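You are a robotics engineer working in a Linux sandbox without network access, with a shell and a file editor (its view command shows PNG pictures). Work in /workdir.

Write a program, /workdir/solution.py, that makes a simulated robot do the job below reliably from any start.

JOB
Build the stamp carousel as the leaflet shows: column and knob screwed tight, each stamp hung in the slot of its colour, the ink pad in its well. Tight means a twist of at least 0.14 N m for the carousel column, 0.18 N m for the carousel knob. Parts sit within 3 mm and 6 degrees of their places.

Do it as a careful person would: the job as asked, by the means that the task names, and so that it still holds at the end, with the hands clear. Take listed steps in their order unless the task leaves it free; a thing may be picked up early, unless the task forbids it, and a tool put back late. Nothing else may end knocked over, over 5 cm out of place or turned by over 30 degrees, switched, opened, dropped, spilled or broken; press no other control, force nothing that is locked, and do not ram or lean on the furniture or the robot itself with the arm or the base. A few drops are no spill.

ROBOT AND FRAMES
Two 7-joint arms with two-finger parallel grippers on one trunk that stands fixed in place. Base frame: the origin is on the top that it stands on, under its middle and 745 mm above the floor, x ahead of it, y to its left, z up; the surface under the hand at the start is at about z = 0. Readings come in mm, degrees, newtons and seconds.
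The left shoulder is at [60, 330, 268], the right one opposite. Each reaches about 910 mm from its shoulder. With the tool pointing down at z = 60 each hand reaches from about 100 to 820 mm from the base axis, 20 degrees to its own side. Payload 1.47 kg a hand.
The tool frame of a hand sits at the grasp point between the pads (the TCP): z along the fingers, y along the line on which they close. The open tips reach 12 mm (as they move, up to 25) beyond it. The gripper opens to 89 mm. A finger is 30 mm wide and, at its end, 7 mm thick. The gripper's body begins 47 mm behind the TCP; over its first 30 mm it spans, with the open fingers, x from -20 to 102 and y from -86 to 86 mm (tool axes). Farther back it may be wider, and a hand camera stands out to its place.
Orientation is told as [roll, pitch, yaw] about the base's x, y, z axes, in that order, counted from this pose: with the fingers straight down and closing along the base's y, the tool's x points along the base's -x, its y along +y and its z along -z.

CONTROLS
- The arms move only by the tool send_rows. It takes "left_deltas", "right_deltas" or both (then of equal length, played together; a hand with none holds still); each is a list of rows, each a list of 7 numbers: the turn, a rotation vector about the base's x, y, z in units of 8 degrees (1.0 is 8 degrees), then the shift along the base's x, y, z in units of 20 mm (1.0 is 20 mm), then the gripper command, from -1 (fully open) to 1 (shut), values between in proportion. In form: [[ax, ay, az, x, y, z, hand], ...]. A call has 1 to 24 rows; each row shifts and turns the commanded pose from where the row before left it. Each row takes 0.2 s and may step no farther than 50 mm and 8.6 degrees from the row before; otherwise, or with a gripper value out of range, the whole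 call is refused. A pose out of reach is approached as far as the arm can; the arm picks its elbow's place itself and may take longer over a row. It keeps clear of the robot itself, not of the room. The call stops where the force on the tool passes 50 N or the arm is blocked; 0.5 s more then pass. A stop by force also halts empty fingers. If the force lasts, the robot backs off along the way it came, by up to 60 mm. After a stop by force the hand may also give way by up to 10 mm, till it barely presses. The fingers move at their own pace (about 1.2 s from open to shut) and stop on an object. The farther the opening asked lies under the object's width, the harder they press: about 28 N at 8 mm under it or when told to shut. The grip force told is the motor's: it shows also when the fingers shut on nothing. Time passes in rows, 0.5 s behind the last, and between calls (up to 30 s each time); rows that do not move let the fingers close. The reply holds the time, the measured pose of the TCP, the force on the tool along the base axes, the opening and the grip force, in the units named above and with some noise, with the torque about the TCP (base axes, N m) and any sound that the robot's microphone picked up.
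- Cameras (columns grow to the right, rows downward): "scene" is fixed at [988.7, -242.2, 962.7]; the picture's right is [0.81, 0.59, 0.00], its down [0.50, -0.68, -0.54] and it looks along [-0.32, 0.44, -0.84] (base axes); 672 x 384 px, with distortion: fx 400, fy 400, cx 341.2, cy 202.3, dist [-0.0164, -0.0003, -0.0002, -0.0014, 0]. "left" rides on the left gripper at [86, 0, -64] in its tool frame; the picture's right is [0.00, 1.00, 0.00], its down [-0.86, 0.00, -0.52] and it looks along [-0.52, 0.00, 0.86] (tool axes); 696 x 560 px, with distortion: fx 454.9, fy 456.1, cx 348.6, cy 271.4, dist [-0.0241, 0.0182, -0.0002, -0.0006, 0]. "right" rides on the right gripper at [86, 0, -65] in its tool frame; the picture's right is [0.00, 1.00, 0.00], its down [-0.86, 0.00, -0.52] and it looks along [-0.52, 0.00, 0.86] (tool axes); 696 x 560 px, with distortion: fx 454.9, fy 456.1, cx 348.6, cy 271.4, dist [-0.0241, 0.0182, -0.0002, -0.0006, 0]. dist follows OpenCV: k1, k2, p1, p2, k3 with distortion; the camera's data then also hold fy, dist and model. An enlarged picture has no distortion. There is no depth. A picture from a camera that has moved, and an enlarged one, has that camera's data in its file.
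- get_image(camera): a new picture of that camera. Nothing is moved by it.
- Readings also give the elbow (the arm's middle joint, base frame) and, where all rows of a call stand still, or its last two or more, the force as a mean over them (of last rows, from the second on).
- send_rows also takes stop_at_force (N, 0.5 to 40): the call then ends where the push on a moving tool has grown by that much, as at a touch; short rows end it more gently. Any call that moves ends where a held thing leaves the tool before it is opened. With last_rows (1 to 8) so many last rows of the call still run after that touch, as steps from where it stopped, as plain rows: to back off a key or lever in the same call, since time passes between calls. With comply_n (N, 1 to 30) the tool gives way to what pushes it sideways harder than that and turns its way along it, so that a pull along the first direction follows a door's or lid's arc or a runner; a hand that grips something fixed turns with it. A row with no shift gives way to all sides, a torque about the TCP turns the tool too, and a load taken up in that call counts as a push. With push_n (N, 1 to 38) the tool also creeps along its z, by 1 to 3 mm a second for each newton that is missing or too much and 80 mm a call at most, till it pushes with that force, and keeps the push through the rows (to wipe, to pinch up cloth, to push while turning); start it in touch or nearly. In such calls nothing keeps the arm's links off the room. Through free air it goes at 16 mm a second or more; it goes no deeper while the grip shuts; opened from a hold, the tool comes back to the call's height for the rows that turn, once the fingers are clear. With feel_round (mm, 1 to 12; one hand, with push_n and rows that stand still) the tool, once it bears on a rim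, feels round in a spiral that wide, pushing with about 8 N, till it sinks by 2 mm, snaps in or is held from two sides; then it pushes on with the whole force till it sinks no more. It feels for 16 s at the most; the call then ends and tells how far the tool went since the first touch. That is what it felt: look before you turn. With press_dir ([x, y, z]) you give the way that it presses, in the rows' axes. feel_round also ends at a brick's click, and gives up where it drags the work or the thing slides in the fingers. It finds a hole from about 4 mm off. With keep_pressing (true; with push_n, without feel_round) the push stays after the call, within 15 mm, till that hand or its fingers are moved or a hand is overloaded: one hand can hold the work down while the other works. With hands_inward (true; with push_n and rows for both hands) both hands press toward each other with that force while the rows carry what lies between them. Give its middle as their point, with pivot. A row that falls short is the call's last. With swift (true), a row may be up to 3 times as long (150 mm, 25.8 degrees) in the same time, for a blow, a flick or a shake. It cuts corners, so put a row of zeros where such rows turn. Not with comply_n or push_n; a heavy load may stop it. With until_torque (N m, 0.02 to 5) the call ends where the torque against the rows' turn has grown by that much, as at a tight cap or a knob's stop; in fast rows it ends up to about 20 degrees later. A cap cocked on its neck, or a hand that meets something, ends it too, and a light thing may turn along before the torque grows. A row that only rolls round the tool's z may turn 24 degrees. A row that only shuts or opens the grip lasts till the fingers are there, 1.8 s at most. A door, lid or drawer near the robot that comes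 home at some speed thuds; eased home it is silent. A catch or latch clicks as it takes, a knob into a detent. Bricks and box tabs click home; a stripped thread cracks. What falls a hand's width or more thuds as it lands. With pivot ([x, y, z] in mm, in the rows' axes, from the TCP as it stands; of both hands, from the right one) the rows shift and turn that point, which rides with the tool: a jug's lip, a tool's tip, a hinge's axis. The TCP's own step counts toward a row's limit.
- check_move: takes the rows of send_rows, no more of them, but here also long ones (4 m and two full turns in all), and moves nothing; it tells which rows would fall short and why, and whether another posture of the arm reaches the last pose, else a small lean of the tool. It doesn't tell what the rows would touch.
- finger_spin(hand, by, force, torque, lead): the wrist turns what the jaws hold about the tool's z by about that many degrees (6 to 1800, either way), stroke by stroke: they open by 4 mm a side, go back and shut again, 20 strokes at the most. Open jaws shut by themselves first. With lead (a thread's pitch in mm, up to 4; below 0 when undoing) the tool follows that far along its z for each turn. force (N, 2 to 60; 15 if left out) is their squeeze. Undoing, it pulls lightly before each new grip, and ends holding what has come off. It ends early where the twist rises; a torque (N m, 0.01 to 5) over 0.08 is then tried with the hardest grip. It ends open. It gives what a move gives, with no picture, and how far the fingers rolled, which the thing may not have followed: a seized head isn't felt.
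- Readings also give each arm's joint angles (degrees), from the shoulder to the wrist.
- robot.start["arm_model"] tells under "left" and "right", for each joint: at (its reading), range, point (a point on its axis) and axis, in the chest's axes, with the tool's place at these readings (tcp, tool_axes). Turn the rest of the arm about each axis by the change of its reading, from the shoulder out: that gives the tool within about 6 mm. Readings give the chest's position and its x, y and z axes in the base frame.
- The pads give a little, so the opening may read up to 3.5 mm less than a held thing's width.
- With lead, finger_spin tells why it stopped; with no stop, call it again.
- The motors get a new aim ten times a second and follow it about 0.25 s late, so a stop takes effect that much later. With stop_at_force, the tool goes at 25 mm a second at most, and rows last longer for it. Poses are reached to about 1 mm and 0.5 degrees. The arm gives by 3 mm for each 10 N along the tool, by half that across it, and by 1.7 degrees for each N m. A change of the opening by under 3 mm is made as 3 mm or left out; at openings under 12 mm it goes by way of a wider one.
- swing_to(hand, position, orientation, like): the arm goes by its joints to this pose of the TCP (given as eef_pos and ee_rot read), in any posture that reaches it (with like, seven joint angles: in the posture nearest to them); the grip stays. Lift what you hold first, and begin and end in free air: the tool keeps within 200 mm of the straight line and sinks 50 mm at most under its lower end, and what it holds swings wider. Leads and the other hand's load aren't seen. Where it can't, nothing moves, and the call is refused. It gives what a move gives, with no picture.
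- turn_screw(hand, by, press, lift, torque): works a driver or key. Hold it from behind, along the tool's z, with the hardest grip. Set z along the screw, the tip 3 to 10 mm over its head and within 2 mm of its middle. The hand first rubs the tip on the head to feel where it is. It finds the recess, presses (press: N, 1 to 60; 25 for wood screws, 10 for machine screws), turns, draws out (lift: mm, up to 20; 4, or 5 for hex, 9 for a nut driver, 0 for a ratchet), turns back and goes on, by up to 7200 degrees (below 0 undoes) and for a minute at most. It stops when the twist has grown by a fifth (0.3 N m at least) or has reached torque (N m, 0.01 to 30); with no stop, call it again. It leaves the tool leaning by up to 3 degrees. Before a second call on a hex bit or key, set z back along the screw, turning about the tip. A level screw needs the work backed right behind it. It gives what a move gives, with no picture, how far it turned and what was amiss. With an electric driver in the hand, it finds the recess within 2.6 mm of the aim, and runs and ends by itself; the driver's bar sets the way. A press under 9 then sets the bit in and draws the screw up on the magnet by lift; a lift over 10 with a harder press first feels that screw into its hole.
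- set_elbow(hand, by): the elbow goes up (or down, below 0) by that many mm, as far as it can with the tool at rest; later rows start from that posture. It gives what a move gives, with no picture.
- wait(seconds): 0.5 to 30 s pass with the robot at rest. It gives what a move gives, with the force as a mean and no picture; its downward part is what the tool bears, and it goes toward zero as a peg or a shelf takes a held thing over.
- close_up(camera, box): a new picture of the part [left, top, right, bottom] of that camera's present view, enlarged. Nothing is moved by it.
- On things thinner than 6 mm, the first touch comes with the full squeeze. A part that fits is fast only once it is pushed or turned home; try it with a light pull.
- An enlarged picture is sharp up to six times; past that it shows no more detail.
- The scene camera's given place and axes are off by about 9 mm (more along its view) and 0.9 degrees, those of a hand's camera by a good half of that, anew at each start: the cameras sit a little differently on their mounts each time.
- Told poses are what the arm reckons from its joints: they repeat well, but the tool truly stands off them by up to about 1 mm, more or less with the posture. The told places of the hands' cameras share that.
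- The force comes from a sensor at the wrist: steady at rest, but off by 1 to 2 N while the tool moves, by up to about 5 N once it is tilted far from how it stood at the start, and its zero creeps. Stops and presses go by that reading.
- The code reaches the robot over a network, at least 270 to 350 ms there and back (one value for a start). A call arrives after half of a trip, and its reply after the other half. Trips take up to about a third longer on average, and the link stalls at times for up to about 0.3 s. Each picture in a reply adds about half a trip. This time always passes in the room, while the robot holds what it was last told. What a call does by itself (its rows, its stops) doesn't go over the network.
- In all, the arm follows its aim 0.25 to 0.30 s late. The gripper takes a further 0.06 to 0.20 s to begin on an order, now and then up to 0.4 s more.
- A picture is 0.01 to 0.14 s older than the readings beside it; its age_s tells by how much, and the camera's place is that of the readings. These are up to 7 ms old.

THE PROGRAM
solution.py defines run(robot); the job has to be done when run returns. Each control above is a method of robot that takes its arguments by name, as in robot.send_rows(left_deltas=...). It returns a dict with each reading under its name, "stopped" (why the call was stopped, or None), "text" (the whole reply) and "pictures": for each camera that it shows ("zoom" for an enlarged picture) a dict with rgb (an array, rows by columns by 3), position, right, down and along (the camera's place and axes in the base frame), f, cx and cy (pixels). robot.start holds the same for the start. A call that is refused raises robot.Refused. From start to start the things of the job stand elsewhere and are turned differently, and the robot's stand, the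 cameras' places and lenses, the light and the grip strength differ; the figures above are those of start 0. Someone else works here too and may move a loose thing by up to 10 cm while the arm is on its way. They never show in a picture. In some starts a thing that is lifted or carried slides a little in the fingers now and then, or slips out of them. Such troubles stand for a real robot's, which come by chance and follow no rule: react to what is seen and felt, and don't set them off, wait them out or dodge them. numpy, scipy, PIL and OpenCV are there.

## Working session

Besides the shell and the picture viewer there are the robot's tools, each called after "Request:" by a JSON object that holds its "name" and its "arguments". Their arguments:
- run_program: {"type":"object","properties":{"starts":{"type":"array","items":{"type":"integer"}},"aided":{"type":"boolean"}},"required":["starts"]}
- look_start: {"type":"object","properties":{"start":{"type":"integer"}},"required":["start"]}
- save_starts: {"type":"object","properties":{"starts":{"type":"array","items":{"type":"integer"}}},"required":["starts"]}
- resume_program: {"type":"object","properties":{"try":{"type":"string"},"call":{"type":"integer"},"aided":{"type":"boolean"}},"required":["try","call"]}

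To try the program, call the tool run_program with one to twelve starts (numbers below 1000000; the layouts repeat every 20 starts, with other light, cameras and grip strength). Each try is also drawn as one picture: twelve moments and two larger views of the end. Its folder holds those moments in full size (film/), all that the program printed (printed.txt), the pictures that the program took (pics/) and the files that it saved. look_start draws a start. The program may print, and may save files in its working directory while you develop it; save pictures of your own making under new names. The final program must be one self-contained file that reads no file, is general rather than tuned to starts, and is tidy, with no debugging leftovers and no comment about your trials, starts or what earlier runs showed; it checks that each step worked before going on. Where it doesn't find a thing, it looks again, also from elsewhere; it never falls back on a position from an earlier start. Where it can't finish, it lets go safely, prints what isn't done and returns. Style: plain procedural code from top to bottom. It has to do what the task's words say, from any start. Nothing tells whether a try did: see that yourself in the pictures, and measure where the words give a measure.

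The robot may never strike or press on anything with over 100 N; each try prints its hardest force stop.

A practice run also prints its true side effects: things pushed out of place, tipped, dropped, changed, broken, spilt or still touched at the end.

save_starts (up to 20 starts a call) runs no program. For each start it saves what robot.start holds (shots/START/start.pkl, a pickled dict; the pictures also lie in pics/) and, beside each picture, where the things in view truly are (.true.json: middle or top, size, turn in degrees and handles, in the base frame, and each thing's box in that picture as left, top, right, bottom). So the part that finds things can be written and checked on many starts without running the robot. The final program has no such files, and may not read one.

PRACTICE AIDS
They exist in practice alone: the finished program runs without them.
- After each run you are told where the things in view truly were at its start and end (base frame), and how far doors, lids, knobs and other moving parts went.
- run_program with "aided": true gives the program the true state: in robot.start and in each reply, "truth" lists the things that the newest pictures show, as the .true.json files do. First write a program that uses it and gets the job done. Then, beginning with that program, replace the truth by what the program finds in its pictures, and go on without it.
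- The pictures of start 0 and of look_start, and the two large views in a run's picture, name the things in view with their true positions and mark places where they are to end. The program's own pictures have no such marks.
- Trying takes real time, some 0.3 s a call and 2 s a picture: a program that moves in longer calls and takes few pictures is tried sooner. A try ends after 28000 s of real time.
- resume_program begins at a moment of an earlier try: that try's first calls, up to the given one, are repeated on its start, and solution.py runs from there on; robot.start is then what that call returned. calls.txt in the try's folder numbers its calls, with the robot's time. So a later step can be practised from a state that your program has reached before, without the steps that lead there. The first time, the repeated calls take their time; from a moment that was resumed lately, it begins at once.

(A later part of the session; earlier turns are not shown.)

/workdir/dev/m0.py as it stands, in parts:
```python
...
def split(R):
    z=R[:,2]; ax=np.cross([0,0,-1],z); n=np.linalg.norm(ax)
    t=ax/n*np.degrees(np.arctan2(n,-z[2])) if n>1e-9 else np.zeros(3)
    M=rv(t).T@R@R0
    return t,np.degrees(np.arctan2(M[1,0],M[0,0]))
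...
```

```bash
cd /workdir && cat dev/p6.py
```

```text
# ---------------------------------------------------------------- the parts' places

# The stack in the leaflet's order: height of each part's seat, and where it first comes to bear.
STACK = {"column": (18.0, 23.0), "ring": (68.0, 68.0), "wheel": (76.0, 76.0),
         "sleeve": (104.0, 104.0), "dish": (121.0, 121.0), "knob": (125.0, 131.0)}
STAMPS = [f"{colour} stamp" for colour in COLOURS]
COLUMN_TOP, WELL_FLOOR = 137.0, 12.0
LEEWAYS = {"column": 6.0, "knob": 3.0, "pad": 3.5}  # less than it stands high when it bears on a rim
HANG_DEPTH, ENTRY_RADIUS, ENTRY_RISE = 33.0, 97.0, 11.0  # a stamp's foot is this far below the wheel
SLOT_SPARE = 7.0  # between hanging stamps the fingers open only this much wider than a head
THREADS = {"column": (1.25, 0.14), "knob": (1.0, 0.18)}  # pitch, and the twist that counts as tight
STROKE, LAST_TURN = 280.0, {"column": 48.0, "knob": 100.0}  # how far the wrist turns in one grip


def place_of(name):
    """The part as it is to end."""
    base = things["base"]
    if name in STAMPS:
        wheel, rot = things["wheel"], turn(UP * 45.0 * STAMPS.index(name))
        pos = wheel["pos"] + wheel["rot"] @ rot[:, 0] * HANG_RADIUS - UP * HANG_DEPTH
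        return new_thing(name, pos, turn(UP * bearing(wheel["rot"] @ rot[:, 0])))
    spot = [*WELL, WELL_FLOOR] if name == "pad" else [*STUD, STACK[name][0]]
    return new_thing(name, base["pos"] + base["rot"] @ spot, base["rot"])


def on_lips(place):
    """A stamp as it hangs askew when its head has stopped short, on the lips of its slot."""
    outward, across, _ = place["rot"].T
    return moved(place, outward * 3.0, across * -7.0, about=on_axis(place, HANG_DEPTH + PLATE_TOP))


def way_in(place):
    """Where a part hovers, and any other points that it passes, on the way to its place."""
    if place["kind"] == "stamp":
        entry = place["pos"] + place["rot"][:, 0] * (ENTRY_RADIUS - HANG_RADIUS) + UP * ENTRY_RISE
        return [entry + UP * 55.0, entry, place["pos"], place["pos"] + UP * LIFT]
    top = {"column": STUD_TOP, "pad": BASE_TOP}.get(place["name"], COLUMN_TOP)
    return [flat(place["pos"]) + UP * (top + 22.0), place["pos"]]


def placing_rots(held, place):
    """The tool's orientations in which the held part stands as its place needs."""
    up, yaw = held["rot"][:, 2], bearing(place["rot"][:, 0])
    if held["kind"] in ("wheel", "pad"):
        yaw -= bearing(levelled(up, 0.0) @ held["rot"][:, 0])
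    step = {"wheel": 360, "pad": 180, "stamp": 180}.get(held["kind"], 20)
    return [levelled(up, yaw + more) for more in range(0, 360, step)]


def plan_placing(held, place, maps):
    """The easiest orientation of the tool for putting the held part in its place, with its cost."""
    return min(((rot, pose_cost("left", [point - rot @ held["pos"] for point in way_in(place)], rot,
                                min(held["hold"][2] + SPARE, FULL_OPENING), maps))
                for rot in placing_rots(held, place)), key=by_score)


def obstacles_for(name):
    """The obstacles on a part's way in, without those that it is made to pass closely."""
    close = [] if name == "pad" else ["wheel", *STAMPS] if name in STAMPS else STACK
    return obstacles(without=[name, "base", *(other for other in state["placed"] if other in close)])


def plan_fetch(thing, most_cost):
    """A grasp with which the left hand can put the part straight into its place, if there is one."""
    leans = (0, -12, 12, -20, 20, -30, 30)
    if tilt_of(thing) > 25.0 and thing["kind"] not in ("ring", "sleeve"):
        return None
    if 32.0 < tilt_of(thing) < 148.0:  # these two are too short to be stood up on the table
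        leans = (-45, 45, -55, 55, -38, 38, -20, 20)
    place, maps, best, placing = place_of(thing["name"]), obstacles_for(thing["name"]), (None, most_cost), {}
    for grasp in grasps(thing, ["left"], HOLDS[thing["kind"]][:1], leans):
        cost, key = grasp["cost"] + 0.08 * abs(abs(grasp["lean"]) - abs(leans[0])), grasp["lean"]
        if cost < best[1]:
            if key not in placing or thing["kind"] in ("wheel", "pad") or tilt_of(thing) > 5.0:
                placing[key] = plan_placing(grasp["held"], place, maps)[1]
            best = min(best, (grasp, cost + placing[key]), key=by_score)
    return best[0]


def fetch(name):
    """Gets the part into the left hand, first bringing it nearer or standing it up if need be."""
    relays = 0
    for _ in range(10):
        thing = locate(name)
        direct = plan_fetch(thing, IMPOSSIBLE if relays else 8.0)
        grasp = direct or plan_relay(thing)
        if not grasp:
            grasp = direct = plan_fetch(thing, IMPOSSIBLE)
        if not grasp:
            distrust(thing)
            raise Trouble(f"the hands cannot get at the {name}")
        note("plan", name, "direct" if direct else "relay", grasp["hand"], grasp["hold"], grasp["lean"], grasp["cost"], grasp["pos"], yaw_and_lean(grasp["rot"]))  #DBG
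        grasp = approach(grasp)
        if grasp:
            grip(grasp)
            shift(grasp["hand"], UP * 24.0, 8.0)
            held_thing()
            shift(grasp["hand"], UP * (LIFT - 30.0))
            held_thing()
            if direct:
                return
            relays += 1
            if relays > 2:
                state["bad spots"].append(thing["pos"])
            set_down()
    raise Trouble(f"the {name} could not be brought into the left hand")


# ---------------------------------------------------------------- putting parts in place

def built(but=None):
    return [things[name] for name in state["placed"] if name != but]


def check_base(view, blockers):
    base, match = fit_flat(things["base"], [view], (4, 2, 1), 4.0, blockers=blockers)
    note("base", base, match, base["pos"] - things["base"]["pos"])  #DBG
    if match < 0.4:
        state["doubtful"].add("base")
        raise Trouble("the base is not where it was")
    accept(base)


def check_column(view, blockers):
    """Measures where the column stands; where it is hidden, the base tells that."""
    column, match = fit(things["column"], [view], (2, 1, 0.5), (2, 2, 0.1), (0.1, 0.1, 3), blockers=blockers)
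    note("column", column, match, column["pos"] - place_of("column")["pos"])  #DBG
    if match > 0.55:
        accept(moved(things["base"], flat(column["pos"] - place_of("column")["pos"])))
    else:
        check_base(look("left"), [things["column"], *blockers])


def refit_wheel(wheel, view, blockers):
    """Measures how the wheel is turned and tilted, as it is free to do both."""
    return fit(wheel, [view], (4, 2, 0.8), (0.5, 0.5, 0.1), (0.7, 0.7, 4), blockers=blockers)


def find_slots():
    """Looks at the wheel on its column, and tells by the colours how it is turned."""
    seat = place_of("wheel")
    for roll in (0.0, 110.0, -110.0):
        view = look_from("left", *viewpoint("left", seat["pos"], roll, 190.0))
        turned = [moved(seat, turned=UP * yaw, about=seat["pos"]) for yaw in range(0, 360, 5)]
        wheel, match = refit_wheel(max(turned, key=lambda wheel: colour_match(wheel, view)), view, built("wheel"))
        note("slots", wheel, match, colour_match(wheel, view), against_truth(wheel))  #DBG
        if match > 0.55 and colour_match(wheel, view) > 0.2:
            turn_wheel_to(bearing(wheel["rot"][:, 0]))
            accept(wheel)
            return
    state["doubtful"].add("base")
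    raise Trouble("the wheel is not where it was")


def sight_place(name):
    """Measures the held part and its place, in one picture if it can show both; returns the place."""
    thing = held_thing()
    if name in STAMPS:
        view = look("left", (middle_of(thing) + on_axis(place_of(name), HANG_DEPTH)) / 2, 68.0)
    else:
        view = look("left", middle_of(thing) - UP * 12.0 * (name in STACK), size_of(thing) + 20.0)
    if not measure_held(view, built()):
        raise Trouble(f"the {name} is not seen in the fingers")
    if name in STAMPS:
        wheel, match = refit_wheel(things["wheel"], view, [held_thing(), *built("wheel")])
        note("wheel", wheel, match, against_truth(wheel))  #DBG
        if match > 0.6:
            accept(wheel)
    elif name in ("column", "pad"):
        check_base(look("left"), [held_thing(), *built()])
    elif name != "wheel":  # the wheel hides all that is under it
        check_column(view, [held_thing(), *built("column")])
    return place_of(name)


def hover_with(name):
    """Brings the held part over the start of its way in, measuring again until it is true to it."""
    place = place_of(name)
    for attempt in range(4):
        if not attempt or tilt_of(held_thing()) > 6.0:
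            rot, cost = plan_placing(state["held"], place, obstacles_for(name))
            if cost >= IMPOSSIBLE:
                raise Trouble(f"the way to the {name}'s place is not free")
            travel("left", way_in(place)[0] - rot @ state["held"]["pos"], rot)
        place = sight_place(name)
        if tilt_of(held_thing()) > 6.0:
            continue
        here, here_rot = tool_pose("left")
        rot = levelled(state["held"]["rot"][:, 2], yaw_and_lean(here_rot)[0])
        if state["held"]["kind"] in ("wheel", "pad", "stamp"):
            rot = min(placing_rots(state["held"], place), key=lambda option: np.linalg.norm(option - here_rot))
        pos = way_in(place)[0] - rot @ state["held"]["pos"]
        move("left", pos, rot, 6.0)
        if np.linalg.norm(flat(pos - here)) < 3.0 and np.linalg.norm(turn_vector(rot @ here_rot.T)) < 3.5:
            state["tried"].add(name)
            return place
    raise Trouble(f"the {name} does not line up with its place")


def lower_into_place(name):
    """Lowers the held part onto its seat, feeling for the hole, and lets go once it bears there."""
    hover_with(name)
    seat, gap, in_hole = WELL_FLOOR if name == "pad" else STACK[name][1], np.inf, False
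    for _ in range(4):
        touched = feel_along("left", UP * (seat - 6.0 - held_thing()["pos"][2]), enough=8.5)
        last_gap, gap = gap, held_thing()["pos"][2] - seat
        note("lowered", touched, gap, reading("left", "wrist_force"), against_truth(held_thing()))  #DBG
        if not in_hole and gap > last_gap - 2.5:  # it has only crept in the fingers
            break
        if gap < LEEWAYS.get(name, 7.0) + 1.5 * in_hole:
            if touched or reading("left", "wrist_force")[2] > 3.0:
                return let_go(12.0)
            break
        in_hole = bool(stand_still("left", 4, push_n=8, feel_round=3, press_dir=[0, 0, -1])["stopped"])
    if name == "wheel" or not touched:
        state["doubtful"].add("base")
    raise Trouble(f"the {name} does not come to bear on its seat")


def turn_wheel_to(yaw):
    """Takes note that the wheel, with the stamps on it, now stands at this yaw."""
    hub, angle = things["wheel"]["pos"], yaw - bearing(things["wheel"]["rot"][:, 0])
    for name in ("wheel", *state["placed"].intersection(STAMPS)):
        things[name] = moved(things[name], turned=UP * angle, about=hub)


def straighten_wheel():
    """Turns the wheel back to the leaflet's position, by the held stamp in its slot."""
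    stamp, hub = held_thing(), things["wheel"]["pos"]
    yaw = bearing(on_axis(stamp, 25.0) - hub) - 45.0 * STAMPS.index(stamp["name"])
    astray = wrap(bearing(things["base"]["rot"][:, 0]) - yaw)
    if abs(astray) > 1.5:
        turn_about("left", hub, np.clip(astray, -20.0, 20.0))
    turn_wheel_to(bearing(on_axis(held_thing(), 25.0) - hub) - 45.0 * STAMPS.index(stamp["name"]))


def slide_home(name):
    """Slides the held stamp along its slot until its neck is felt at the end, and a little way back."""
    place, free = place_of(name), reading("left", "wrist_force")
    outward = place["rot"][:, 0]
    short = feel_along("left", flat(place["pos"] - held_thing()["pos"]), force=5.0, step=3.0, enough=3.0)
    if short > 3.0:
        raise Trouble(f"the {name} does not go into its slot")
    for _ in range(6):
        note("slid", short, (held_thing()["pos"] - place["pos"]) @ outward, (reading("left", "wrist_force") - free) @ outward, against_truth(held_thing()))  #DBG
        if (reading("left", "wrist_force") - free) @ outward > 1.0:
            break
        shift("left", -outward * 1.4)
    shift("left", outward * 3.0)


def lower_stamp(name):
    """Lowers the held stamp in its slot until it hangs by its head, and lets go."""
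    straighten_wheel()
    feel_along("left", UP * (place_of(name)["pos"][2] - 1.0 - held_thing()["pos"][2]), force=3.0, enough=4.0)
    note("hung", held_thing(), place_of(name), reading("left", "wrist_force"))  #DBG
    let_go(SLOT_SPARE)


def hang(name):
    """Takes the held stamp down beside the wheel, and hangs it in its slot."""
    place = hover_with(name)
    if feel_along("left", way_in(place)[1] - held_thing()["pos"], force=5.0, step=5.0) > 2.0:
        raise Trouble(f"something is in the {name}'s way")
    slide_home(name)
    lower_stamp(name)


def rehang(name):
    """Feels for a stamp that may ride on its slot's lips, and hangs it anew; tells whether it was there."""
    place, hold, maps = place_of(name), HOLDS["stamp"][0], obstacles_for(name)
    pos, opening = grasp_pose(place, hold, heading(0.0), 0.0)[0], hold[2] + SLOT_SPARE
    rot = min((tool_rot(bearing(place["rot"][:, 0]) + more) for more in (0, 180)),
              key=lambda rot: pose_cost("left", [pos], rot, opening, maps))
    state["jaws"]["left"] = opening
    travel("left", pos + UP * HOVER, rot)
    if close_in("left", pos, rot) > 3.0 or abs(set_jaws("left", 0.0) - hold[2]) > 4.0:
        set_jaws("left", opening)
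        shift("left", UP * HOVER)
        return False
    state["held"] = as_held(place, "left", hold, *tool_pose("left"))
    things.pop(name, None)
    shift("left", UP * 5.0, 2.5)
    slide_home(name)
    lower_stamp(name)
    return True


def leave_slot():
    """Takes a held stamp whose foot is under the wheel back out along its slot."""
    stamp, hub = held_thing(), things["wheel"]["pos"]
    out = flat(stamp["pos"] - hub)
    if stamp["pos"][2] < hub[2] and np.linalg.norm(out) < ENTRY_RADIUS:
        shift("left", UP * (hub[2] - HANG_DEPTH + ENTRY_RISE - stamp["pos"][2]), 4.0)
        shift("left", unit(out) * ENTRY_RADIUS - out, 5.0)


def seen_in_place(name, view):
    """Whether the view shows the part in its place; a threaded one may still stand high."""
    place = place_of(name)
    heights = sorted(set(STACK[name])) if name in THREADS else [place["pos"][2]]
    starts = [moved(place, UP * (height - place["pos"][2])) for height in heights] + [on_lips(place)] * (name in STAMPS)
    fits = [fit(start, [view], (3.5, 1.5, 0.6), 2, (2, 2, 4), blockers=built(name)) for start in starts]
    if name in STAMPS and fits[1][1] < max(fits[0][1] + 0.15, 0.75):  # a head alone does not tell the two apart
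        fits.pop()
    thing, match = max(fits, key=by_score)
    miss = np.hypot(np.linalg.norm(flat(thing["pos"] - place["pos"])),
                    thing["pos"][2] - np.clip(thing["pos"][2], heights[0], heights[-1]))
    note("in place?", thing, match, colour_match(thing, view), miss, thing["pos"] - place["pos"], against_truth(thing))  #DBG
    if match < 0.45 or colour_match(thing, view) < 0.25 or miss > 2.8 or tilt_of(thing) > 5.0:
        return False
    accept(thing if name in ("wheel", *STAMPS) else dict(place, pos=np.append(place["pos"][:2], thing["pos"][2])))
    return True


def is_in_place(name, hovering):
    """Looks at the part's place, from where the hand hovers and, failing that, from other sides."""
    place = place_of(name)
    point, half = middle_of(place), size_of(place) + 14.0
    if hovering and seen_in_place(name, look("left", point, half)):
        return True
    for roll in (0.0, 100.0, -100.0):
        pos, yaw = viewpoint("left", point, roll, 230.0 - point[2])
        travel("left", pos, tool_rot(yaw))
        if seen_in_place(name, look("left", point, half)):
            return True
    return False


# ---------------------------------------------------------------- screwing

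def twist_about(point):
    """The moment on the left tool about the plumb line through a point (N m)."""
    lever = (tool_pose("left")[0] - point) / 1000.0
    return (reading("left", "moment") + np.cross(lever, reading("left", "wrist_force")))[2]


def roll(angle, **options):
    count = 1 + int(abs(angle) / 22.0)
    step = -tool_pose("left")[1][:, 2] * angle / count
    return send("left", [(step, np.zeros(3))] * count, **options)


def reach_round(name, pos, rot, width):
    state["jaws"]["left"] = width + SPARE
    travel("left", pos - rot[:, 2] * HOVER, rot)
    if close_in("left", pos, rot, 60.0) > 3.0:
        raise Trouble(f"the fingers do not get round the {name}")


def pinch(name, width):
    if abs(set_jaws("left", max(width - 10.0, 0.0)) - width) > 4.0:
        raise Trouble(f"the {name} is not between the fingers")


def stand_upright(name):
    """Pinches from two sides a threaded part that may lean on its stud; tells whether it was there."""
    width, pos = HOLDS[name][0][2], grasp_pose(place_of(name), HOLDS[name][0], heading(0.0), 0.0)[0]
    reach_round(name, pos, tool_rot(bearing(pos - SHOULDER["left"]) - 270.0), FULL_OPENING - SPARE)
    for angle in (0.0, 90.0, 90.0):
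        roll(angle)
        is_there = abs(set_jaws("left", 0.0) - width) < 4.0
        set_jaws("left", FULL_OPENING)
    shift("left", UP * LIFT)
    return is_there


def run_in(name, angle):
    """Turns a threaded part down, stroke by stroke, by this angle or until it is snug; returns how far."""
    width, turned = HOLDS[name][0][2], 0.0
    pos = grasp_pose(place_of(name), HOLDS[name][0], heading(0.0), 0.0)[0]
    rot = tool_rot(bearing(pos - SHOULDER["left"]) - 180.0 + STROKE / 2)
    if np.linalg.norm(tool_pose("left")[0] - pos) > 5.0:
        reach_round(name, pos, rot, width)
    while turned < angle - 10.0:
        pinch(name, width)
        snug = roll(-min(angle - turned, STROKE), until_torque=0.15)["stopped"]
        set_jaws("left", width + 10.0)
        turned += yaw_sweep("left", pos, rot)
        note("stroke", turned, snug, tool_pose("left")[0] - pos, reading("left", "joint angles"), truth_of(name))  #DBG
        roll(yaw_sweep("left", pos, rot))
        if snug:
            move("left", pos, rot)
            break
    return turned


def reach_for_foot(width):
    """Brings the fingers round the column's foot, leaning so that the hand passes the shaft."""
    shift("left", UP * LIFT)
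    point, maps = on_axis(place_of("column"), 18.0), obstacles(without=["base", "column"])
    rots = [turn(UP * yaw) @ tool_rot(0.0, (0.0, 30.0, 0.0)) for yaw in range(0, 360, 15)]
    rot = min(rots, key=lambda rot: max(
        pose_cost("left", [point - option[:, 2] * back for back in (14.0, 14.0 + HOVER)], option, width + SPARE, maps)
        for option in (rot, turn(-UP * LAST_TURN["column"]) @ rot)))
    reach_round("column", point - rot[:, 2] * 14.0, rot, width)


def tighten(name):
    """Grips a part where it is widest and twists it in small steps; returns the twist reached."""
    axis, width = place_of(name)["pos"], 2 * max(tube[3] for tube in TUBES[name])
    if name == "column":
        reach_for_foot(width)
    stand_still("left", 3)
    rest, twists, reached = twist_about(axis), [0.0], 0.0
    pinch(name, width)
    while reached < THREADS[name][1] + 0.06 and len(twists) <= LAST_TURN[name] / 4.0:
        turn_about("left", axis, -4.0)
        twists.append(twist_about(axis) - rest)
        reached = max(reached, np.mean(twists[-2:]))
    set_jaws("left", width + SPARE)
    note("twists", np.array(twists) * 100, "rest", rest, twist_about(axis), truth_of(name))  #DBG
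    shift("left", -tool_pose("left")[1][:, 2] * HOVER)
    return reached


def stands_high_by(name):
    """How far a threaded part stands over its seat, felt with the shut fingertips on its top."""
    top = on_axis(place_of(name), TUBES[name][-1][1] + tip_length(0.0))
    state["jaws"]["left"] = 0.0
    travel("left", top + UP * 25.0, tool_rot(bearing(top - SHOULDER["left"]) - 180.0))
    set_jaws("left", 0.0)
    touched = feel_along("left", top - UP * 4.0 - tool_pose("left")[0], force=3.0, enough=6.5)
    height = tool_pose("left")[0][2] - top[2]
    note("top", name, touched, height, truth_of(name))  #DBG
    shift("left", UP * LIFT)
    if not touched:
        state["doubtful"].add("base")
        raise Trouble(f"the {name} is not felt in its place")
    return height


def screw_tight(name):
    """Runs a threaded part in, to just short of its thread's end, and tightens it."""
    (seat, start), (pitch, need) = STACK[name], THREADS[name]
    to_go, twist = 360.0 * (start - seat) / pitch - 25.0, 0.0
    for _ in range(8):
        to_go -= run_in(name, max(to_go, STROKE) if twist < need / 2 else 0.0)
        twist = tighten(name)
        if twist > need + 0.01:
            break
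    if twist < need:
        raise Trouble(f"the {name} does not get tight")
    if stands_high_by(name) > 2.5:
        raise Trouble(f"the {name} is not screwed down")
    things[name] = place_of(name)
```

```bash
cd /workdir && cat dev/p4.py dev/p9.py; cat dev/t71.py
```

```text
# ---------------------------------------------------------------- room to move

IMPOSSIBLE = 100.0
MARGINS = (2, 5, 9, 15, 30)
CROWDING = np.array([IMPOSSIBLE, 3.0, 1.5, 0.6, 0.2])  # the cost of coming within each margin
MOST_STOOP = {"left": 57.0, "right": 66.0}  # the left upper arm has to pass over the leaflet
PARKED = {"left": np.array([500.0, 480.0, 300.0]), "right": np.array([380.0, -480.0, 300.0])}


def cells(points):
    index = np.clip(np.round((points[:, :2] - GRID[0, 0]) / 2.0), 0, np.array(GRID.shape[:2]) - 1)
    return tuple(index.astype(int).T)


def disc(radius):
    return cv2.getStructuringElement(cv2.MORPH_ELLIPSE, (2 * int(np.ceil(radius / 2.0)) + 1,) * 2)


def tops_of(some_things):
    """How high these things stand over each cell of the grid."""
    tops = np.full(GRID.shape[:2], -50.0, np.float32)
    for thing in some_things:
        for corners in pieces(thing["kind"]):
            corners = thing["pos"] + corners @ thing["rot"].T
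            outline = ((corners[:, :2] - GRID[0, 0])[:, ::-1] * 8).astype(np.int32)
            heights, layer = np.ceil(corners[:, 2]), np.full_like(tops, -50.0)
            for below, level in zip(np.unique(heights), np.unique(heights)[1:]):
                cv2.fillConvexPoly(layer, cv2.convexHull(outline[heights >= below]), float(level), shift=4)
            tops = np.maximum(tops, layer)
    return tops


def obstacles(without=()):
    """The heights of all that stands on the table, grown by each of the margins."""
    seen, bare = np.moveaxis(state["ground"], -1, 0)[:2]
    clutter = cv2.morphologyEx(((seen > 0.9) & (bare < 0.3)).astype(np.uint8), cv2.MORPH_OPEN, disc(4))
    clutter = cv2.morphologyEx(clutter, cv2.MORPH_CLOSE, disc(8))
    clutter &= tops_of(thing for name, thing in things.items() if name == "base") < 0.0
    tops = np.where(clutter, CLUTTER_TOP + 25.0 * cv2.erode(clutter, disc(40)), -50.0).astype(np.float32)
    tops = np.maximum(tops, tops_of(thing for name, thing in things.items() if name not in without))
    return np.dstack([cv2.dilate(tops, disc(margin)) + margin for margin in MARGINS])


def roughness():
    """How uneven the table looks at each cell: board edges and pegs stand out."""
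    wood, slope = np.moveaxis(state["ground"], -1, 0)[2:]
    return cv2.blur(np.where(wood > 0.9, slope / (wood + 1e-6), 0.035).astype(np.float32), (3, 3))


@functools.cache
def hand_points(opening):
    """Points on the fingers, and points just outside the rest of the hand, in the tool frame."""
    parts = [[], []]
    for index, (middle, half) in enumerate(zip(*hand_boxes(opening))):
        body = index not in (0, 1, 4, 5)
        steps = [np.linspace(-1, 1, 2 + int(2 * size / (11.0 if body else 5.5))) for size in half]
        lattice = np.stack(np.meshgrid(*steps), -1).reshape(-1, 3)
        parts[body].append(middle + lattice[np.abs(lattice).max(1) == 1.0] * (half + 3.0 * body))
    return [np.vstack(part) for part in parts]


def crowding(maps, pos, rot, opening, load=None):
    """How close the hand at this pose, and what it holds, comes to anything."""
    fingers, body = (pos + points @ rot.T for points in hand_points(round(opening)))
    points = np.vstack([fingers, body] + ([corners_of(in_room(load, pos, rot))] if load else []))
    return CROWDING @ (maps[cells(points)] > points[:, 2:]).any(0) + IMPOSSIBLE * (body[:, 2].min() < BOARD_TOP + 4.0)


def strain(hand, pos, rot, maps):
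    """How awkward a pose is for the arm."""
    arm = posture(hand, pos, rot)
    if not arm or not 18.0 < arm["bend"] < 135.0 or arm["stoop"] > MOST_STOOP[hand]:
        return IMPOSSIBLE
    forearm = np.linspace(arm["wrist"], arm["elbow"], 8)[:5]
    return (IMPOSSIBLE * (maps[cells(forearm)][:, -1] > forearm[:, 2] - 55.0).any()
            + (arm["roll"] / 140.0) ** 4 + 0.5 * max(abs(arm["roll"]) - 160.0, 0.0)
            + 0.25 * max(arm["stoop"] - 47.0, 0.0) + 0.1 * max(35.0 - arm["bend"], 0.0))


def pose_cost(hand, positions, rot, opening, maps, load=None):
    """The strain and crowding at the worst of these positions of the tool."""
    cost = max(strain(hand, pos, rot, maps) for pos in positions)
    return cost if cost >= IMPOSSIBLE else cost + max(crowding(maps, pos, rot, opening, load) for pos in positions)


def yaw_sweep(hand, pos, rot):
    """The turn about the plumb line that takes the tool to a pose within the wrist's range."""
    roll = posture(hand, pos, rot)["roll"] - ROLL_SIGN[hand] * reading(hand, "joint angles")[6]
    return roll + wrap(yaw_and_lean(rot)[0] - yaw_and_lean(tool_pose(hand)[1])[0] - roll)


def route(hand, pos, rot, via):
    """The poses on the way to a pose; the tool turns between the two via points."""
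    start, start_rot = tool_pose(hand)
    (yaw, lean), end_lean, sweep = yaw_and_lean(start_rot), yaw_and_lean(rot)[1], yaw_sweep(hand, pos, rot)
    turning = abs(sweep) + np.linalg.norm(end_lean - lean)
    corners = np.column_stack([[start, *via, pos], [0.0, 0.0, 1.0, 1.0]])
    poses = []
    for a, b in zip(corners, corners[1:]):
        count = int(np.ceil(max(np.linalg.norm((b - a)[:3]) / 38.0, (b - a)[3] * turning / 8.0)))
        for *point, share in [*np.linspace(a, b, count + 1)[1:], b][:2 * count]:
            poses.append((np.array(point), tool_rot(yaw + share * sweep, lean + share * (end_lean - lean))))
    return poses or [(pos, rot)]


def drawn_in(hand, point, height, radius):
    """The point, raised to at least this height and brought within this radius of the shoulder."""
    out = flat(point - SHOULDER[hand])
    return flat(point) - unit(out) * max(np.linalg.norm(out) - radius, 0.0) + UP * max(point[2], height)


def travel(hand, pos, rot):
    """Takes the hand to a pose by the clearest way, with the other hand out of the way."""
    other = "right" if hand == "left" else "left"
    if other in state["at work"]:
        state["at work"].discard(other)
        park(other)
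    if not posture(hand, pos, rot):
        raise Trouble(f"the {hand} arm cannot reach there")
    raise_elbow(hand)
    maps, load = obstacles(), state["held"] if state["held"] and state["held"]["hand"] == hand else None
    maps[..., -1] = np.maximum(maps[..., -1], 90.0)
    opening = max(reading(hand, "opening"), state["jaws"][hand])
    ways = {}
    for height in (0.0, 160.0, 210.0, 260.0, 310.0):
        for radius in (900.0, 620.0, 540.0):
            via = [drawn_in(hand, point, height, radius) for point in (tool_pose(hand)[0], pos)]
            key = tuple(np.round(np.concatenate(via)))
            if key not in ways:
                poses = route(hand, pos, rot, via)
                ways[key] = poses, sum(0.02 + crowding(maps, *pose, opening, load)
                                       + 5.0 * (strain(hand, *pose, maps) >= IMPOSSIBLE) for pose in poses)
    poses, cost = min(ways.values(), key=by_score)
    if cost > 4: note("  way", cost, len(poses))  #DBG
    if cost > IMPOSSIBLE + 3.0 * crowding(maps, *tool_pose(hand), opening, load):
        raise Trouble(f"the {hand} arm has no clear way")
    state["at work"].add(hand)
    follow(hand, poses)


def park(hand):
    travel(hand, PARKED[hand], tool_rot(bearing(PARKED[hand] - SHOULDER[hand]) - 180.0))
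    state["at work"].discard(hand)


# ---------------------------------------------------------------- the job

def recover(keep=None):
    """After a trouble: gets the hand clear, and sets down what it holds, unless that is to be kept."""
    held = state["held"]
    if held:
        set_jaws(held["hand"], 0.0)
        if reading(held["hand"], "opening") < held["hold"][2] - 5.0:
            fallen = in_room(held, *tool_pose(held["hand"]))
            things[held["name"]] = new_thing(held["name"], fallen["pos"] - UP * lowest(fallen), fallen["rot"])
            state["doubtful"].add(held["name"])
            state["held"] = held = None
        elif held["kind"] == "stamp":
            leave_slot()
    for hand in state["at work"]:
        if not held and reading(hand, "opening") > 5.0:
            set_jaws(hand, max(reading(hand, "opening") + 8.0, state["jaws"][hand]))
        pos, rot = tool_pose(hand)
        heights = [height for height in range(0, 160, 10) if posture(hand, pos + UP * height, rot)]
        shift(hand, UP * min(max(heights, default=0.0), max(240.0 - pos[2], 0.0)), 12.0)
    if held and (held["name"] != keep or held["tries"] != 1 or "base" in state["doubtful"]):
        set_down()


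def set_right(name):
    """Sets a part right that may sit askew in its place; tells whether it was felt there."""
    return name in STAMPS and rehang(name) or name in THREADS and stand_upright(name)


def put_in_place(name):
    """Fetches a part, puts it in its place and checks that it is there."""
    if not state["held"]:
        if name in state["tried"] and (is_in_place(name, False) or set_right(name) and is_in_place(name, True)):
            return
        state["tried"].discard(name)
        state["placed"].discard(name)
        fetch(name)
    state["held"]["tries"] += 1
    (hang if name in STAMPS else lower_into_place)(name)
    if not is_in_place(name, True):
        state["doubtful"].add(name)
        raise Trouble(f"the {name} is not seen in its place")


def do_step(name):
    """Does one step of the leaflet."""
    if state["troubled"]:
        recover(keep=name)
    locate("base")
    if name in STAMPS and (state["troubled"] or "wheel" in state["doubtful"]):
        find_slots()
    put_in_place(name)
    state["placed"].add(name)
    if name in THREADS:
        screw_tight(name)


def succeeds(attempts, action, *arguments):
    """Tries an action until it goes through without a trouble; tells whether it did."""
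    for _ in range(attempts):
        try:
            action(*arguments)
            state["troubled"] = False
            return True
        except Trouble as trouble:
            note("TROUBLE", trouble)  #DBG
            print(*arguments, trouble, sep=": ")
            state["troubled"] = True
    return False


def ease_of(name):
    """Stamps that stand upright and near come first, as that clears room for the others; the pad comes last."""
    thing = things.get(name)
    ease = np.linalg.norm(thing["pos"] - SHOULDER["left"]) + 10.0 * tilt_of(thing) if thing else np.inf
    return name == "pad", ease


def inspect():
    """Looks at the carousel from three sides; a stamp or pad that is not seen in place is not done."""
    if state["troubled"]:
        recover()
    locate("base")
    find_slots()
    unseen = state["placed"] - set(STACK)
    for roll in (0.0, 120.0, -120.0):
        if unseen:
            view = look_from("left", *viewpoint("left", place_of("wheel")["pos"], roll, 190.0))
            unseen = {name for name in unseen if not seen_in_place(name, view)}
    state["placed"] -= unseen


def build():
    """Goes through the leaflet's steps in their order; what fails after the stack is tried again later."""
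    for name in STACK:
        if not succeeds(8, do_step, name):
            state["placed"].discard(name)
            return
    state["doubtful"].add("wheel")  # tightening the knob may have turned it
    for names in (STAMPS, *3 * [[*STAMPS, "pad"]]):
        if any([succeeds(4, do_step, name) for name in sorted(set(names) - state["placed"], key=ease_of)]):
            succeeds(2, inspect)


def withdraw():
    """Sets down whatever is still held, and takes the hands clear."""
    try:
        if state["troubled"]:
            recover()
    except Trouble:
        if state["held"]:
            feel_along(state["held"]["hand"], -UP * lowest(held_thing()))
            let_go()
    for hand in list(state["at work"]):
        park(hand)


def begin(robot):
    things.clear()
    state.update({
        "robot": robot, "readings": robot.start, "gain": {}, "held": None, "troubled": False,
        "jaws": dict.fromkeys(SHOULDER, FULL_OPENING), "mount": {hand: np.zeros(6) for hand in SHOULDER},
        "ground": np.zeros((*GRID.shape[:2], 4), np.float32), "at work": set(SHOULDER),
        "placed": set(), "tried": set(), "doubtful": set(), "refuted": {}, "failed": {}, "bad spots": []})


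def run(robot):
    begin(robot)
    if succeeds(2, survey):
        build()
    succeeds(3, withdraw)
    missing = [name for name in (*STACK, *STAMPS, "pad") if name not in state["placed"]]
    print(f"Not done: {', '.join(missing)}." if missing else "The carousel is built.")
from off import *
import time,re
orig=lib.polygon_edges
def variant(stud,facing):
    def pe(corners,height,spacing,eye=None):
        p,d=orig(corners,height,spacing,eye)
        if np.ptp(corners[:,0])>250:
            if facing is not None:
                a,b=orig(corners[::-1],facing,spacing,eye); p,d=np.vstack([p,a]),np.vstack([d,b])
            if stud:
                a,b=tube_edges([(BASE_TOP,stud[1],0,stud[0])],eye-flat(STUD),spacing/4); k=(a[:,2]>BASE_TOP+.1)|((a[:,:2]@(eye[:2]-STUD))>0)
                p,d=np.vstack([p,a[k]+flat(STUD)]),np.vstack([d,b[k]])
        return p,d
    return pe
VAR={'now':variant(None,None),'stud':variant((3.8,31.5),None),'face0':variant(None,0.0),'face2':variant(None,2.0),'both':variant((3.8,31.5),1.0)}
R={k:[] for k in VAR}
for d in sorted(glob.glob('/workdir/runs/04[347]_start*')):
    run=os.path.basename(d); txt=open(d+'/out.txt').read()
    ns=[int(m[1]) for m in re.finditer(r'^(\d+) \S+ base <',txt,re.M)]
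    if not ns: continue
    n0=int(re.search(r'^(\d+) \S+ calibrated right',txt,re.M)[1])
    L,V,T=load_run(d,only=ns); V={v['n']:v for v in V}; at(run,n0,L); true=things['base']
    for n in ns:
        at(run,n-1,L); state['readings']=L['log'][n-1][2]; bl=[held_thing(),*built()]
        for k,f in VAR.items():
            lib.polygon_edges=f
            for start in (things['base'],):
                b,m=fit_flat(true,[V[n]],(4,2,1),4.0,blockers=bl); b,m=fit_flat(b,[V[n]],(4,2,1),4.0,blockers=bl)
                R[k].append((np.linalg.norm(b['pos']-true['pos']),m,state['held']['name'],run[-3:],n))
for k,v in R.items():
    for name in ('column','pad','other'):
        w=[x for x in v if x[2]==name or name=='other' and x[2] not in ('column','pad')]
        print(k,name,len(w),np.percentile([x[0] for x in w],[50,90,100]).round(1),'match',np.percentile([x[1] for x in w],[0,50]).round(2),[(x[3],x[4],round(float(x[0]),1)) for x in sorted(w)[-3:]])
```

```bash
cd /workdir && cat dev/off.py dev/t62.py dev/t68.py dev/t70.py; ls runs | tail -15; du -sh runs; df -h /workdir | tail -1; nproc; free -g | head -2
```

```text
"""Offline helpers: replay pictures of a run into views."""
import sys, pickle, glob, os, json, numpy as np, cv2
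sys.path.insert(0, '/workdir/dev')
import lib
from lib import *
from PIL import Image
class FakeRobot:
    start = {'time': 0}
    class Refused(Exception): pass
begin(FakeRobot)
def load_run(d, only=None):
    L = pickle.load(open(d + '/log.pkl', 'rb'))
    state.update(gain={}, mount={'left': np.zeros(6), 'right': np.zeros(6)}, truth={}, log=[])
    views = []; T = {}
    files = [f for f in sorted(glob.glob(d + '/pics/*.png'), key=lambda f: int(os.path.basename(f).split('_')[0])) if not os.path.basename(f).startswith('000')]
    for i, (name, k, rd, tr, pics) in enumerate(L['log']):
        if tr: 
            for t in tr: T.setdefault(t['name'], t)
        if name in ('get_image', 'close_up'):
            for c, p in pics.items():
                f = files.pop(0); assert f.endswith(c + '.png'), (f, c)
                if only is not None and (i + 1) not in only and k['camera'] in state['gain']: continue
                state['readings'] = rd
                v = make_view(k['camera'], dict(p, rgb=np.array(Image.open(f).convert('RGB'))))
                v['n'] = i + 1; v['zoom'] = c == 'zoom'; v['truth'] = {t['name']: t for t in tr or []}
                views.append(v)
    return L, views, T
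KIND = {'carousel base': 'base', 'column': 'column', 'ring': 'ring', 'wheel': 'wheel', 'sleeve': 'sleeve', 'dish': 'dish', 'knob': 'knob', 'office': 'stamp', 'pad tin': 'pad'}
def short(name):
    k = next(v for a, v in KIND.items() if a in name)
    return name.split()[0] + ' stamp' if k == 'stamp' else k
def true_thing(t):
    k = next(v for a, v in KIND.items() if a in t['name'])
    R = turn(UP * t['yaw'])
    if t['tilt'] > 150: R = turn([180, 0, 0])
    return new_thing(short(t['name']), np.array(t['centre']) - R[:, 2] * t['size'][2] / 2, R)
def draw(view, ths, crop=None, scale=1.0, blockers=()):
    im = np.clip(view['rgb'] / GRADES, 0, 255).astype(np.uint8)
    im = (255 * (im / 255.) ** 0.8).astype(np.uint8)
    o = np.zeros(2)
    if crop is not None:
        c = project(view, crop[0]); r = crop[1] / pixel_size(view, crop[0]); scale = crop[2] / (2 * r); o = c - r
        M = np.array([[scale, 0, -o[0] * scale], [0, scale, -o[1] * scale]]); im = cv2.warpAffine(im, M, (crop[2], crop[2]), flags=cv2.INTER_CUBIC)
    elif scale != 1:
        M = np.array([[scale, 0, 0], [0, scale, 0.]]); im = cv2.warpAffine(im, M, (int(im.shape[1] * scale), int(im.shape[0] * scale)), flags=cv2.INTER_CUBIC)
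    for th in ths:
        p, d = visible_edges(th, view, 1.5, blockers); p = th['pos'] + p @ th['rot'].T
        for q in (project(view, p) - o) * scale:
            if 0 <= q[0] < im.shape[1] - 1 and 0 <= q[1] < im.shape[0] - 1: im[int(round(q[1])), int(round(q[0]))] = (0, 255, 255)
    return im
def sheet(ims, f, cols=4):
    h = max(i.shape[0] for i in ims); w = max(i.shape[1] for i in ims); rows = (len(ims) + cols - 1) // cols
    S = np.zeros((rows * h, cols * w, 3), np.uint8)
    for k, i in enumerate(ims): S[k // cols * h:k // cols * h + i.shape[0], k % cols * w:k % cols * w + i.shape[1]] = i
    Image.fromarray(S).save(f)
F = lib._fmt

LAY = pickle.load(open('/workdir/dev/layouts.pkl', 'rb'))
NAMES = ['base', 'wheel', 'pad'] + [c + ' stamp' for c in COLOURS] + ['knob', 'ring', 'sleeve', 'dish', 'column']
def err(th, t):
    c = th['pos'] + th['rot'][:, 2] * t['size'][2] / 2 if th['kind'] != 'stamp' else on_axis(th, 30)
    if th['kind'] == 'base': c = on_axis(th, 16)
    return c - t['centre'], tilt_of(th) - t['tilt']
MOUNT = pickle.load(open('/workdir/dev/mount008.pkl', 'rb'))
def wide(s):
    f = '/tmp/w%d.pkl' % s
    if not os.path.exists(f):
        L, V, T = load_run('/workdir/runs/008_start%d' % s); V = [v for v in V if not v['zoom']]
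        for v in V: v['rgb'] = v['rgb'].astype(np.float16)
        pickle.dump(V, open(f, 'wb'))
    V = pickle.load(open(f, 'rb'))
    for v in V: v['rgb'] = v['rgb'].astype(np.float32)
    state['mount'] = MOUNT[s]; things.clear()
    return V
def u8(x): return (255 * (np.clip(x, 0, 255) / 255.) ** 0.8).astype(np.uint8)
def at(run, n, L=None):
    """Restores the state of a run after call n."""
    L = L or pickle.load(open('/workdir/runs/%s/log.pkl' % run, 'rb'))
    a, b = pickle.loads(L['snaps'][n]); state.update(a); things.clear(); things.update(b)
    state['ground'] = L['ground']; state['readings'] = L['log'][n - 1][2]
    return L
def hsv_of(v): return cv2.cvtColor(cv2.GaussianBlur(v['rgb'].astype(np.float32) / GRADES, (0, 0), 0.8), cv2.COLOR_RGB2HSV)
from off import *
import time
state['verbose'] = False
for run in sys.argv[1:]:
    L, V, T = load_run('/workdir/runs/' + run)
    lines = [l for l in open('/workdir/runs/%s/out.txt' % run) if ' held <' in l]
    for l in lines:
        n = int(l.split()[0]); v = next(v for v in V if v['n'] == n)
        at(run, n, L); old = state['held']
        at(run, n - 1, L); state['readings'] = L['log'][n - 1][2]; t = time.time()
        ok = measure_held(v, built()); new = state['held']
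        d, a = np.linalg.norm(new['pos'] - old['pos']), angle_between(new['rot'][:, 2], old['rot'][:, 2])
        if d > 0.3 or a > 1 or not ok: print(run, n, ok, F(new), 'before', F(old), '%.1fs' % (time.time() - t))
    print(run, len(lines))
at('039_start714', 452); t = time.time(); p = plan_rest(state['held'], np.array([550, 500, 0.]), obstacles()); print(p['cost'], F(p['thing']), time.time() - t)
from off import *
import time
run='044_start916'
L,V,T=load_run('/workdir/runs/'+run,only=[109,120,122,124,125,134,136,139,142,145,146,148,150]); V={v['n']:v for v in V}; ims=[]
for n,z in ((109,0),(120,0),(122,0),(124,125),(134,0),(136,0),(139,0),(142,0),(145,146),(148,0),(150,0)):
    at(run,n,L); t=time.time()
    a=best_pose('ring',[V[n]],USUAL_RESTS['ring']); b=best_pose('ring',[V[n]],OTHER_RESTS['ring'])
    print(n,F(a),F(b),'%.1fs'%(time.time()-t))
    th=max(a,b,key=by_score)[0]
    if z:
        th,s=polish(th,[V[z]],(3,1.5,0.7),enough=0.65); print('   close',F(th),s); ims.append(draw(V[z],[th],scale=0.7))
        things['ring']=th; t=time.time()
        for g in (plan_fetch(th,IMPOSSIBLE),plan_relay(th)):
            print('   ',g and (g['hand'],g['lean'],round(g['cost'],1),F(g['pos']),F(yaw_and_lean(g['rot'])),F(g['held'])),'%.1fs'%(time.time()-t))
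sheet(ims,'/workdir/v/a.png',2)
from off import *
import time,re
for d in sorted(glob.glob('/workdir/runs/04[234]_start*'))[int(sys.argv[1])::2]:
    run=os.path.basename(d)
    ms=[m for m in re.finditer(r'^(\d+) \S+ seen <([a-z ]+) \[[^>]+>[^>]+> ([\d.-]+) was',open(d+'/out.txt').read(),re.M) if float(m[3])<0.95]
    if not ms: continue
    L,V,T=load_run(d,only=[int(m[1])+k for m in ms for k in (-1,0)]); V={v['n']:v for v in V}
    for m in ms:
        n,name=int(m[1]),m[2]; at(run,n-1,L); t=time.time()
        a=polish(things[name],[V[n]],(3,1.5,0.7),enough=0.65)
        r=best_pose(name,[V[n-1]],all_rests(name))[0] or a[0]; b=polish(r,[V[n]],(3,1.5,0.7),enough=0.65)
        dd=np.linalg.norm(middle_of(a[0])-middle_of(b[0])); an=angle_between(a[0]['rot'][:,2],b[0]['rot'][:,2])
        print('*' if b[1]>a[1] and (dd>1.5 or an>3) else ' ',run,n,F(a),F(b),'%.1fs'%(time.time()-t),flush=True)
044_start915
044_start916
044_start917
045_start916
046_start916
047_start902
047_start903
047_start905
047_start906
047_start908
047_start909
047_start911
047_start912
047_start918
047_start919
4.2G	runs
/dev/vda        252G  6.4G   75G   8% /
2
               total        used        free      shared  buff/cache   available
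Mem:               3           0           3           0           0           3
```

```bash
cd /workdir && grep -h " held <" runs/047_start911/out.txt | head -3 | cut -c1-300; cat dev/wrap.py | head -90; cat sm.sh; cat dev/e45.py
```

```text
61 188s held <column [56.2 -1.2 61.8] t124.7>-180 y-179.0> 0.91 was <column [56.1 -0.3 62.9] t124.9>180 y-179.5> 
79 232s held <column [-0.8 0.5 87.1] t179.6>29 y-30.6> 0.89 was <column [-0.5 0.3 87.1] t179.8>0 y-30.6> 
144 376s held <ring [1.2 0.7 25.5] t179.7>51 y-90.1> 0.99 was <ring [0.5 0.2 26.3] t179.9>180 y-90.1> 

# ---- development wrapper
import time as _time, pickle as _pickle, traceback as _tb, base64 as _b64
_out = [None]
def _fmt(a):
    if isinstance(a, (float, np.floating)): return '%.2f' % a
    if isinstance(a, np.ndarray): return '[' + ' '.join('%.1f' % x for x in a.ravel()) + ']'
    if isinstance(a, (list, tuple)): return '[' + ' '.join(_fmt(x) for x in a) + ']'
    if isinstance(a, dict) and 'kind' in a: return '<%s %s t%.1f>%.0f y%.1f>' % (a['name'], _fmt(a['pos']), tilt_of(a), bearing(a['rot'][:, 2]), bearing(a['rot'][:, 0]))
    return str(a)
def note(*a):
    s = '%d %.0fs ' % (state.get('ncall', 0), state['readings']['time'] if 'readings' in state else 0) + ' '.join(_fmt(x) for x in a)
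    if _out[0]: _out[0].write(s + '\n')
    elif state.get('verbose'): print(s)
_order = order
_SKIP = ('robot', 'readings', 'log', 'snaps', 'truth', 'ground', 'grounds')
def restore():
    import zlib; a, b, g = _pickle.loads(zlib.decompress(_b64.b64decode(SNAP))); state.update(a); things.clear(); things.update(b)
    state['ground'] = np.dstack([cv2.resize(x.astype(np.float32), GRID.shape[1::-1], interpolation=cv2.INTER_NEAREST) for x in g])
def order(name, **k):
    state['snaps'].setdefault(state['ncall'], _pickle.dumps(({a: b for a, b in state.items() if a not in _SKIP}, things)))
    r = _order(name, **k); state['ncall'] = state.get('ncall', 0) + 1
    rd = state['readings']
    state['log'].append((name, k, {a: b for a, b in rd.items() if a not in ('pictures', 'truth')}, r.get('truth'),
                         {c: {a: b for a, b in p.items() if a != 'rgb'} for c, p in r.get('pictures', {}).items()}))
    if r.get('truth'): state['truth'].update({t['name']: t for t in r['truth']})
    ex = [l for l in r['text'].split('\n') if not l.startswith(('left_', 'right_', 'chest', 'time', 'left joints', 'right joints', 'taken', 'stops so', 'hardest')) and 'times; it has' not in l]
    if ex: note('   >>', name, ' | '.join(ex)[:600])
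    return r
def truth(n): return next(t for k, t in state['truth'].items() if n in k)
_run = run
def run(robot):
    _out[0] = open('out.txt', 'w', buffering=1); t = _time.time(); c = _time.process_time()
    state['log'] = []; state['ncall'] = 0; state['snaps'] = {}; state['truth'] = {x['name']: x for x in robot.start.get('truth') or []}
    try:
        if 'main' in globals(): begin(robot); main()
        else: _run(robot)
    except Exception:
        note('CRASH', _tb.format_exc()); print(_tb.format_exc()[-300:])
    note('real', _time.time() - t, 'cpu', _time.process_time() - c)
    state['snaps'].setdefault(state['ncall'], _pickle.dumps(({a: b for a, b in state.items() if a not in _SKIP}, things)))
    _pickle.dump({'snaps': state['snaps'], 'log': state['log'], 'mount': state.get('mount'), 'gain': state.get('gain'), 'things': things, 'ground': state.get('ground')}, open('log.pkl', 'wb'))
_TN = {'base': 'carousel base', 'pad': 'pad tin'}
def truth_of(n):
    k = _TN.get(n) or (n.split()[0] + ' office' if 'stamp' in n else n)
    t = next((t for a, t in state.get('truth', {}).items() if k in a), None)
    return '' if t is None else 'T%s y%s t%s' % (t['centre'], t['yaw'], t['tilt'])
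def against_truth(th):
    n = th['name']; k = _TN.get(n) or (n.split()[0] + ' office' if 'stamp' in n else n)
    t = next((t for a, t in state.get('truth', {}).items() if k in a), None)
    if t is None: return ''
    return 'E%s t%s y%s' % (_fmt(on_axis(th, t['size'][2] / 2) - t['centre']), t['tilt'], t['yaw'])
#!/bin/bash
# sm.sh RUNNO : troubles and oddities of all starts of a run
for d in runs/$1_start*; do echo "== $(basename $d) $(tail -1 $d/out.txt | cut -c1-60)"; grep -E "TROUBLE|CRASH|leant|heard|Error|missed" $d/out.txt | sed 's/; the commanded pose is now the measured one//; s/ stamp//g; s/   >> send_rows//; s/stopped in row//' | cut -c1-110 | head -${2:-12}; done

def main():
    restore()
    state["troubled"] = True
    for name in ("ring", "wheel"):
        print(name, succeeds(4, do_step, name))
    withdraw()
```

```bash
cd /workdir && python3 - <<'E'
import re,glob,numpy as np
def ax(t,b): 
    t,b=np.radians([t,b]); return np.array([np.sin(t)*np.cos(b),np.sin(t)*np.sin(b),np.cos(t)])
N=0
for f in sorted(glob.glob('runs/04[2347]_*/out.txt')+glob.glob('runs/036_*/out.txt')):
    for l in open(f):
        m=re.match(r'(\d+) \S+ held <([a-z ]+) \[([^\]]+)\] t([\d.]+)>(-?\d+) \S+ ([\d.-]+) was <[a-z ]+ \[([^\]]+)\] t([\d.]+)>(-?\d+)',l)
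        if m:
            N+=1
            a=np.degrees(np.arccos(np.clip(ax(float(m[4]),float(m[5]))@ax(float(m[8]),float(m[9])),-1,1)))
            d=np.array(m[3].split(),float)-np.array(m[7].split(),float)
            if a>5 or np.linalg.norm(d)>4 or float(m[6])<0.6: print(f[5:17],m[1],m[2],'ang %.1f'%a,d.round(1),m[6])
print(N)
E
```

```text
036_start501 495 pink stamp ang 1.0 [ 0.  -0.2  4. ] 0.81
036_start504 188 knob ang 1.0 [ 2.9 -1.5 -2.7] 0.92
036_start512 127 wheel ang 0.4 [ 0.4 -0.2 -0.7] 0.59
036_start518 123 wheel ang 0.4 [ 6.1 -0.2 -3.4] 0.80
042_start810 324 orange stamp ang 4.1 [ 2.6  0.7 -4.3] 0.85
042_start810 585 green stamp ang 5.7 [ 1.7  0.7 -4.2] 0.93
042_start813 178 knob ang 5.9 [ 7.4  0.8 -3.6] 0.78
042_start813 201 knob ang 5.3 [-1.1  0.4 -0.2] 0.95
043_start800 212 knob ang 25.1 [-7.9  0.6 -7.2] 0.87
043_start800 233 knob ang 28.8 [-13.1  -0.7  -2.3] 0.67
043_start800 235 knob ang 23.6 [-10.8   0.1  -8.5] 0.70
043_start800 271 knob ang 0.6 [ 4.   0.9 -1.7] 0.89
043_start803 499 orange stamp ang 5.1 [ 0.9 -1.9 -2.6] 0.90
043_start818 126 wheel ang 0.6 [ 8.5  1.5 -4.5] 0.81
043_start819 311 green stamp ang 0.7 [ 0.7 -0.2  6.2] 0.74
044_start900 180 knob ang 7.5 [ 1.7 -0.2  1. ] 0.84
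044_start904 177 knob ang 3.3 [ 5.4  1.1 -3.8] 0.85
044_start913 207 knob ang 177.2 [-18.7  -1.1  13.6] 0.66
044_start913 211 knob ang 177.5 [ 19.6  -1.2 -14.3] 0.66
047_start902 198 dish ang 7.8 [-2.4 -0.2  2.9] 0.25
047_start902 447 purple stamp ang 3.8 [-1.5  0.1  4.6] 0.74
047_start902 505 yellow stamp ang 1.7 [ 3.3 -0.9 -3.2] 0.77
047_start903 501 orange stamp ang 6.1 [ 0.1 -1.1 -2.6] 0.85
047_start911 221 knob ang 12.1 [-3.9  0.  -3.8] 0.45
047_start911 223 knob ang 15.1 [-3.1 -0.1 -9.1] 0.79
047_start918 72 column ang 2.5 [-4.2  0.4  1.4] 0.77
986
```

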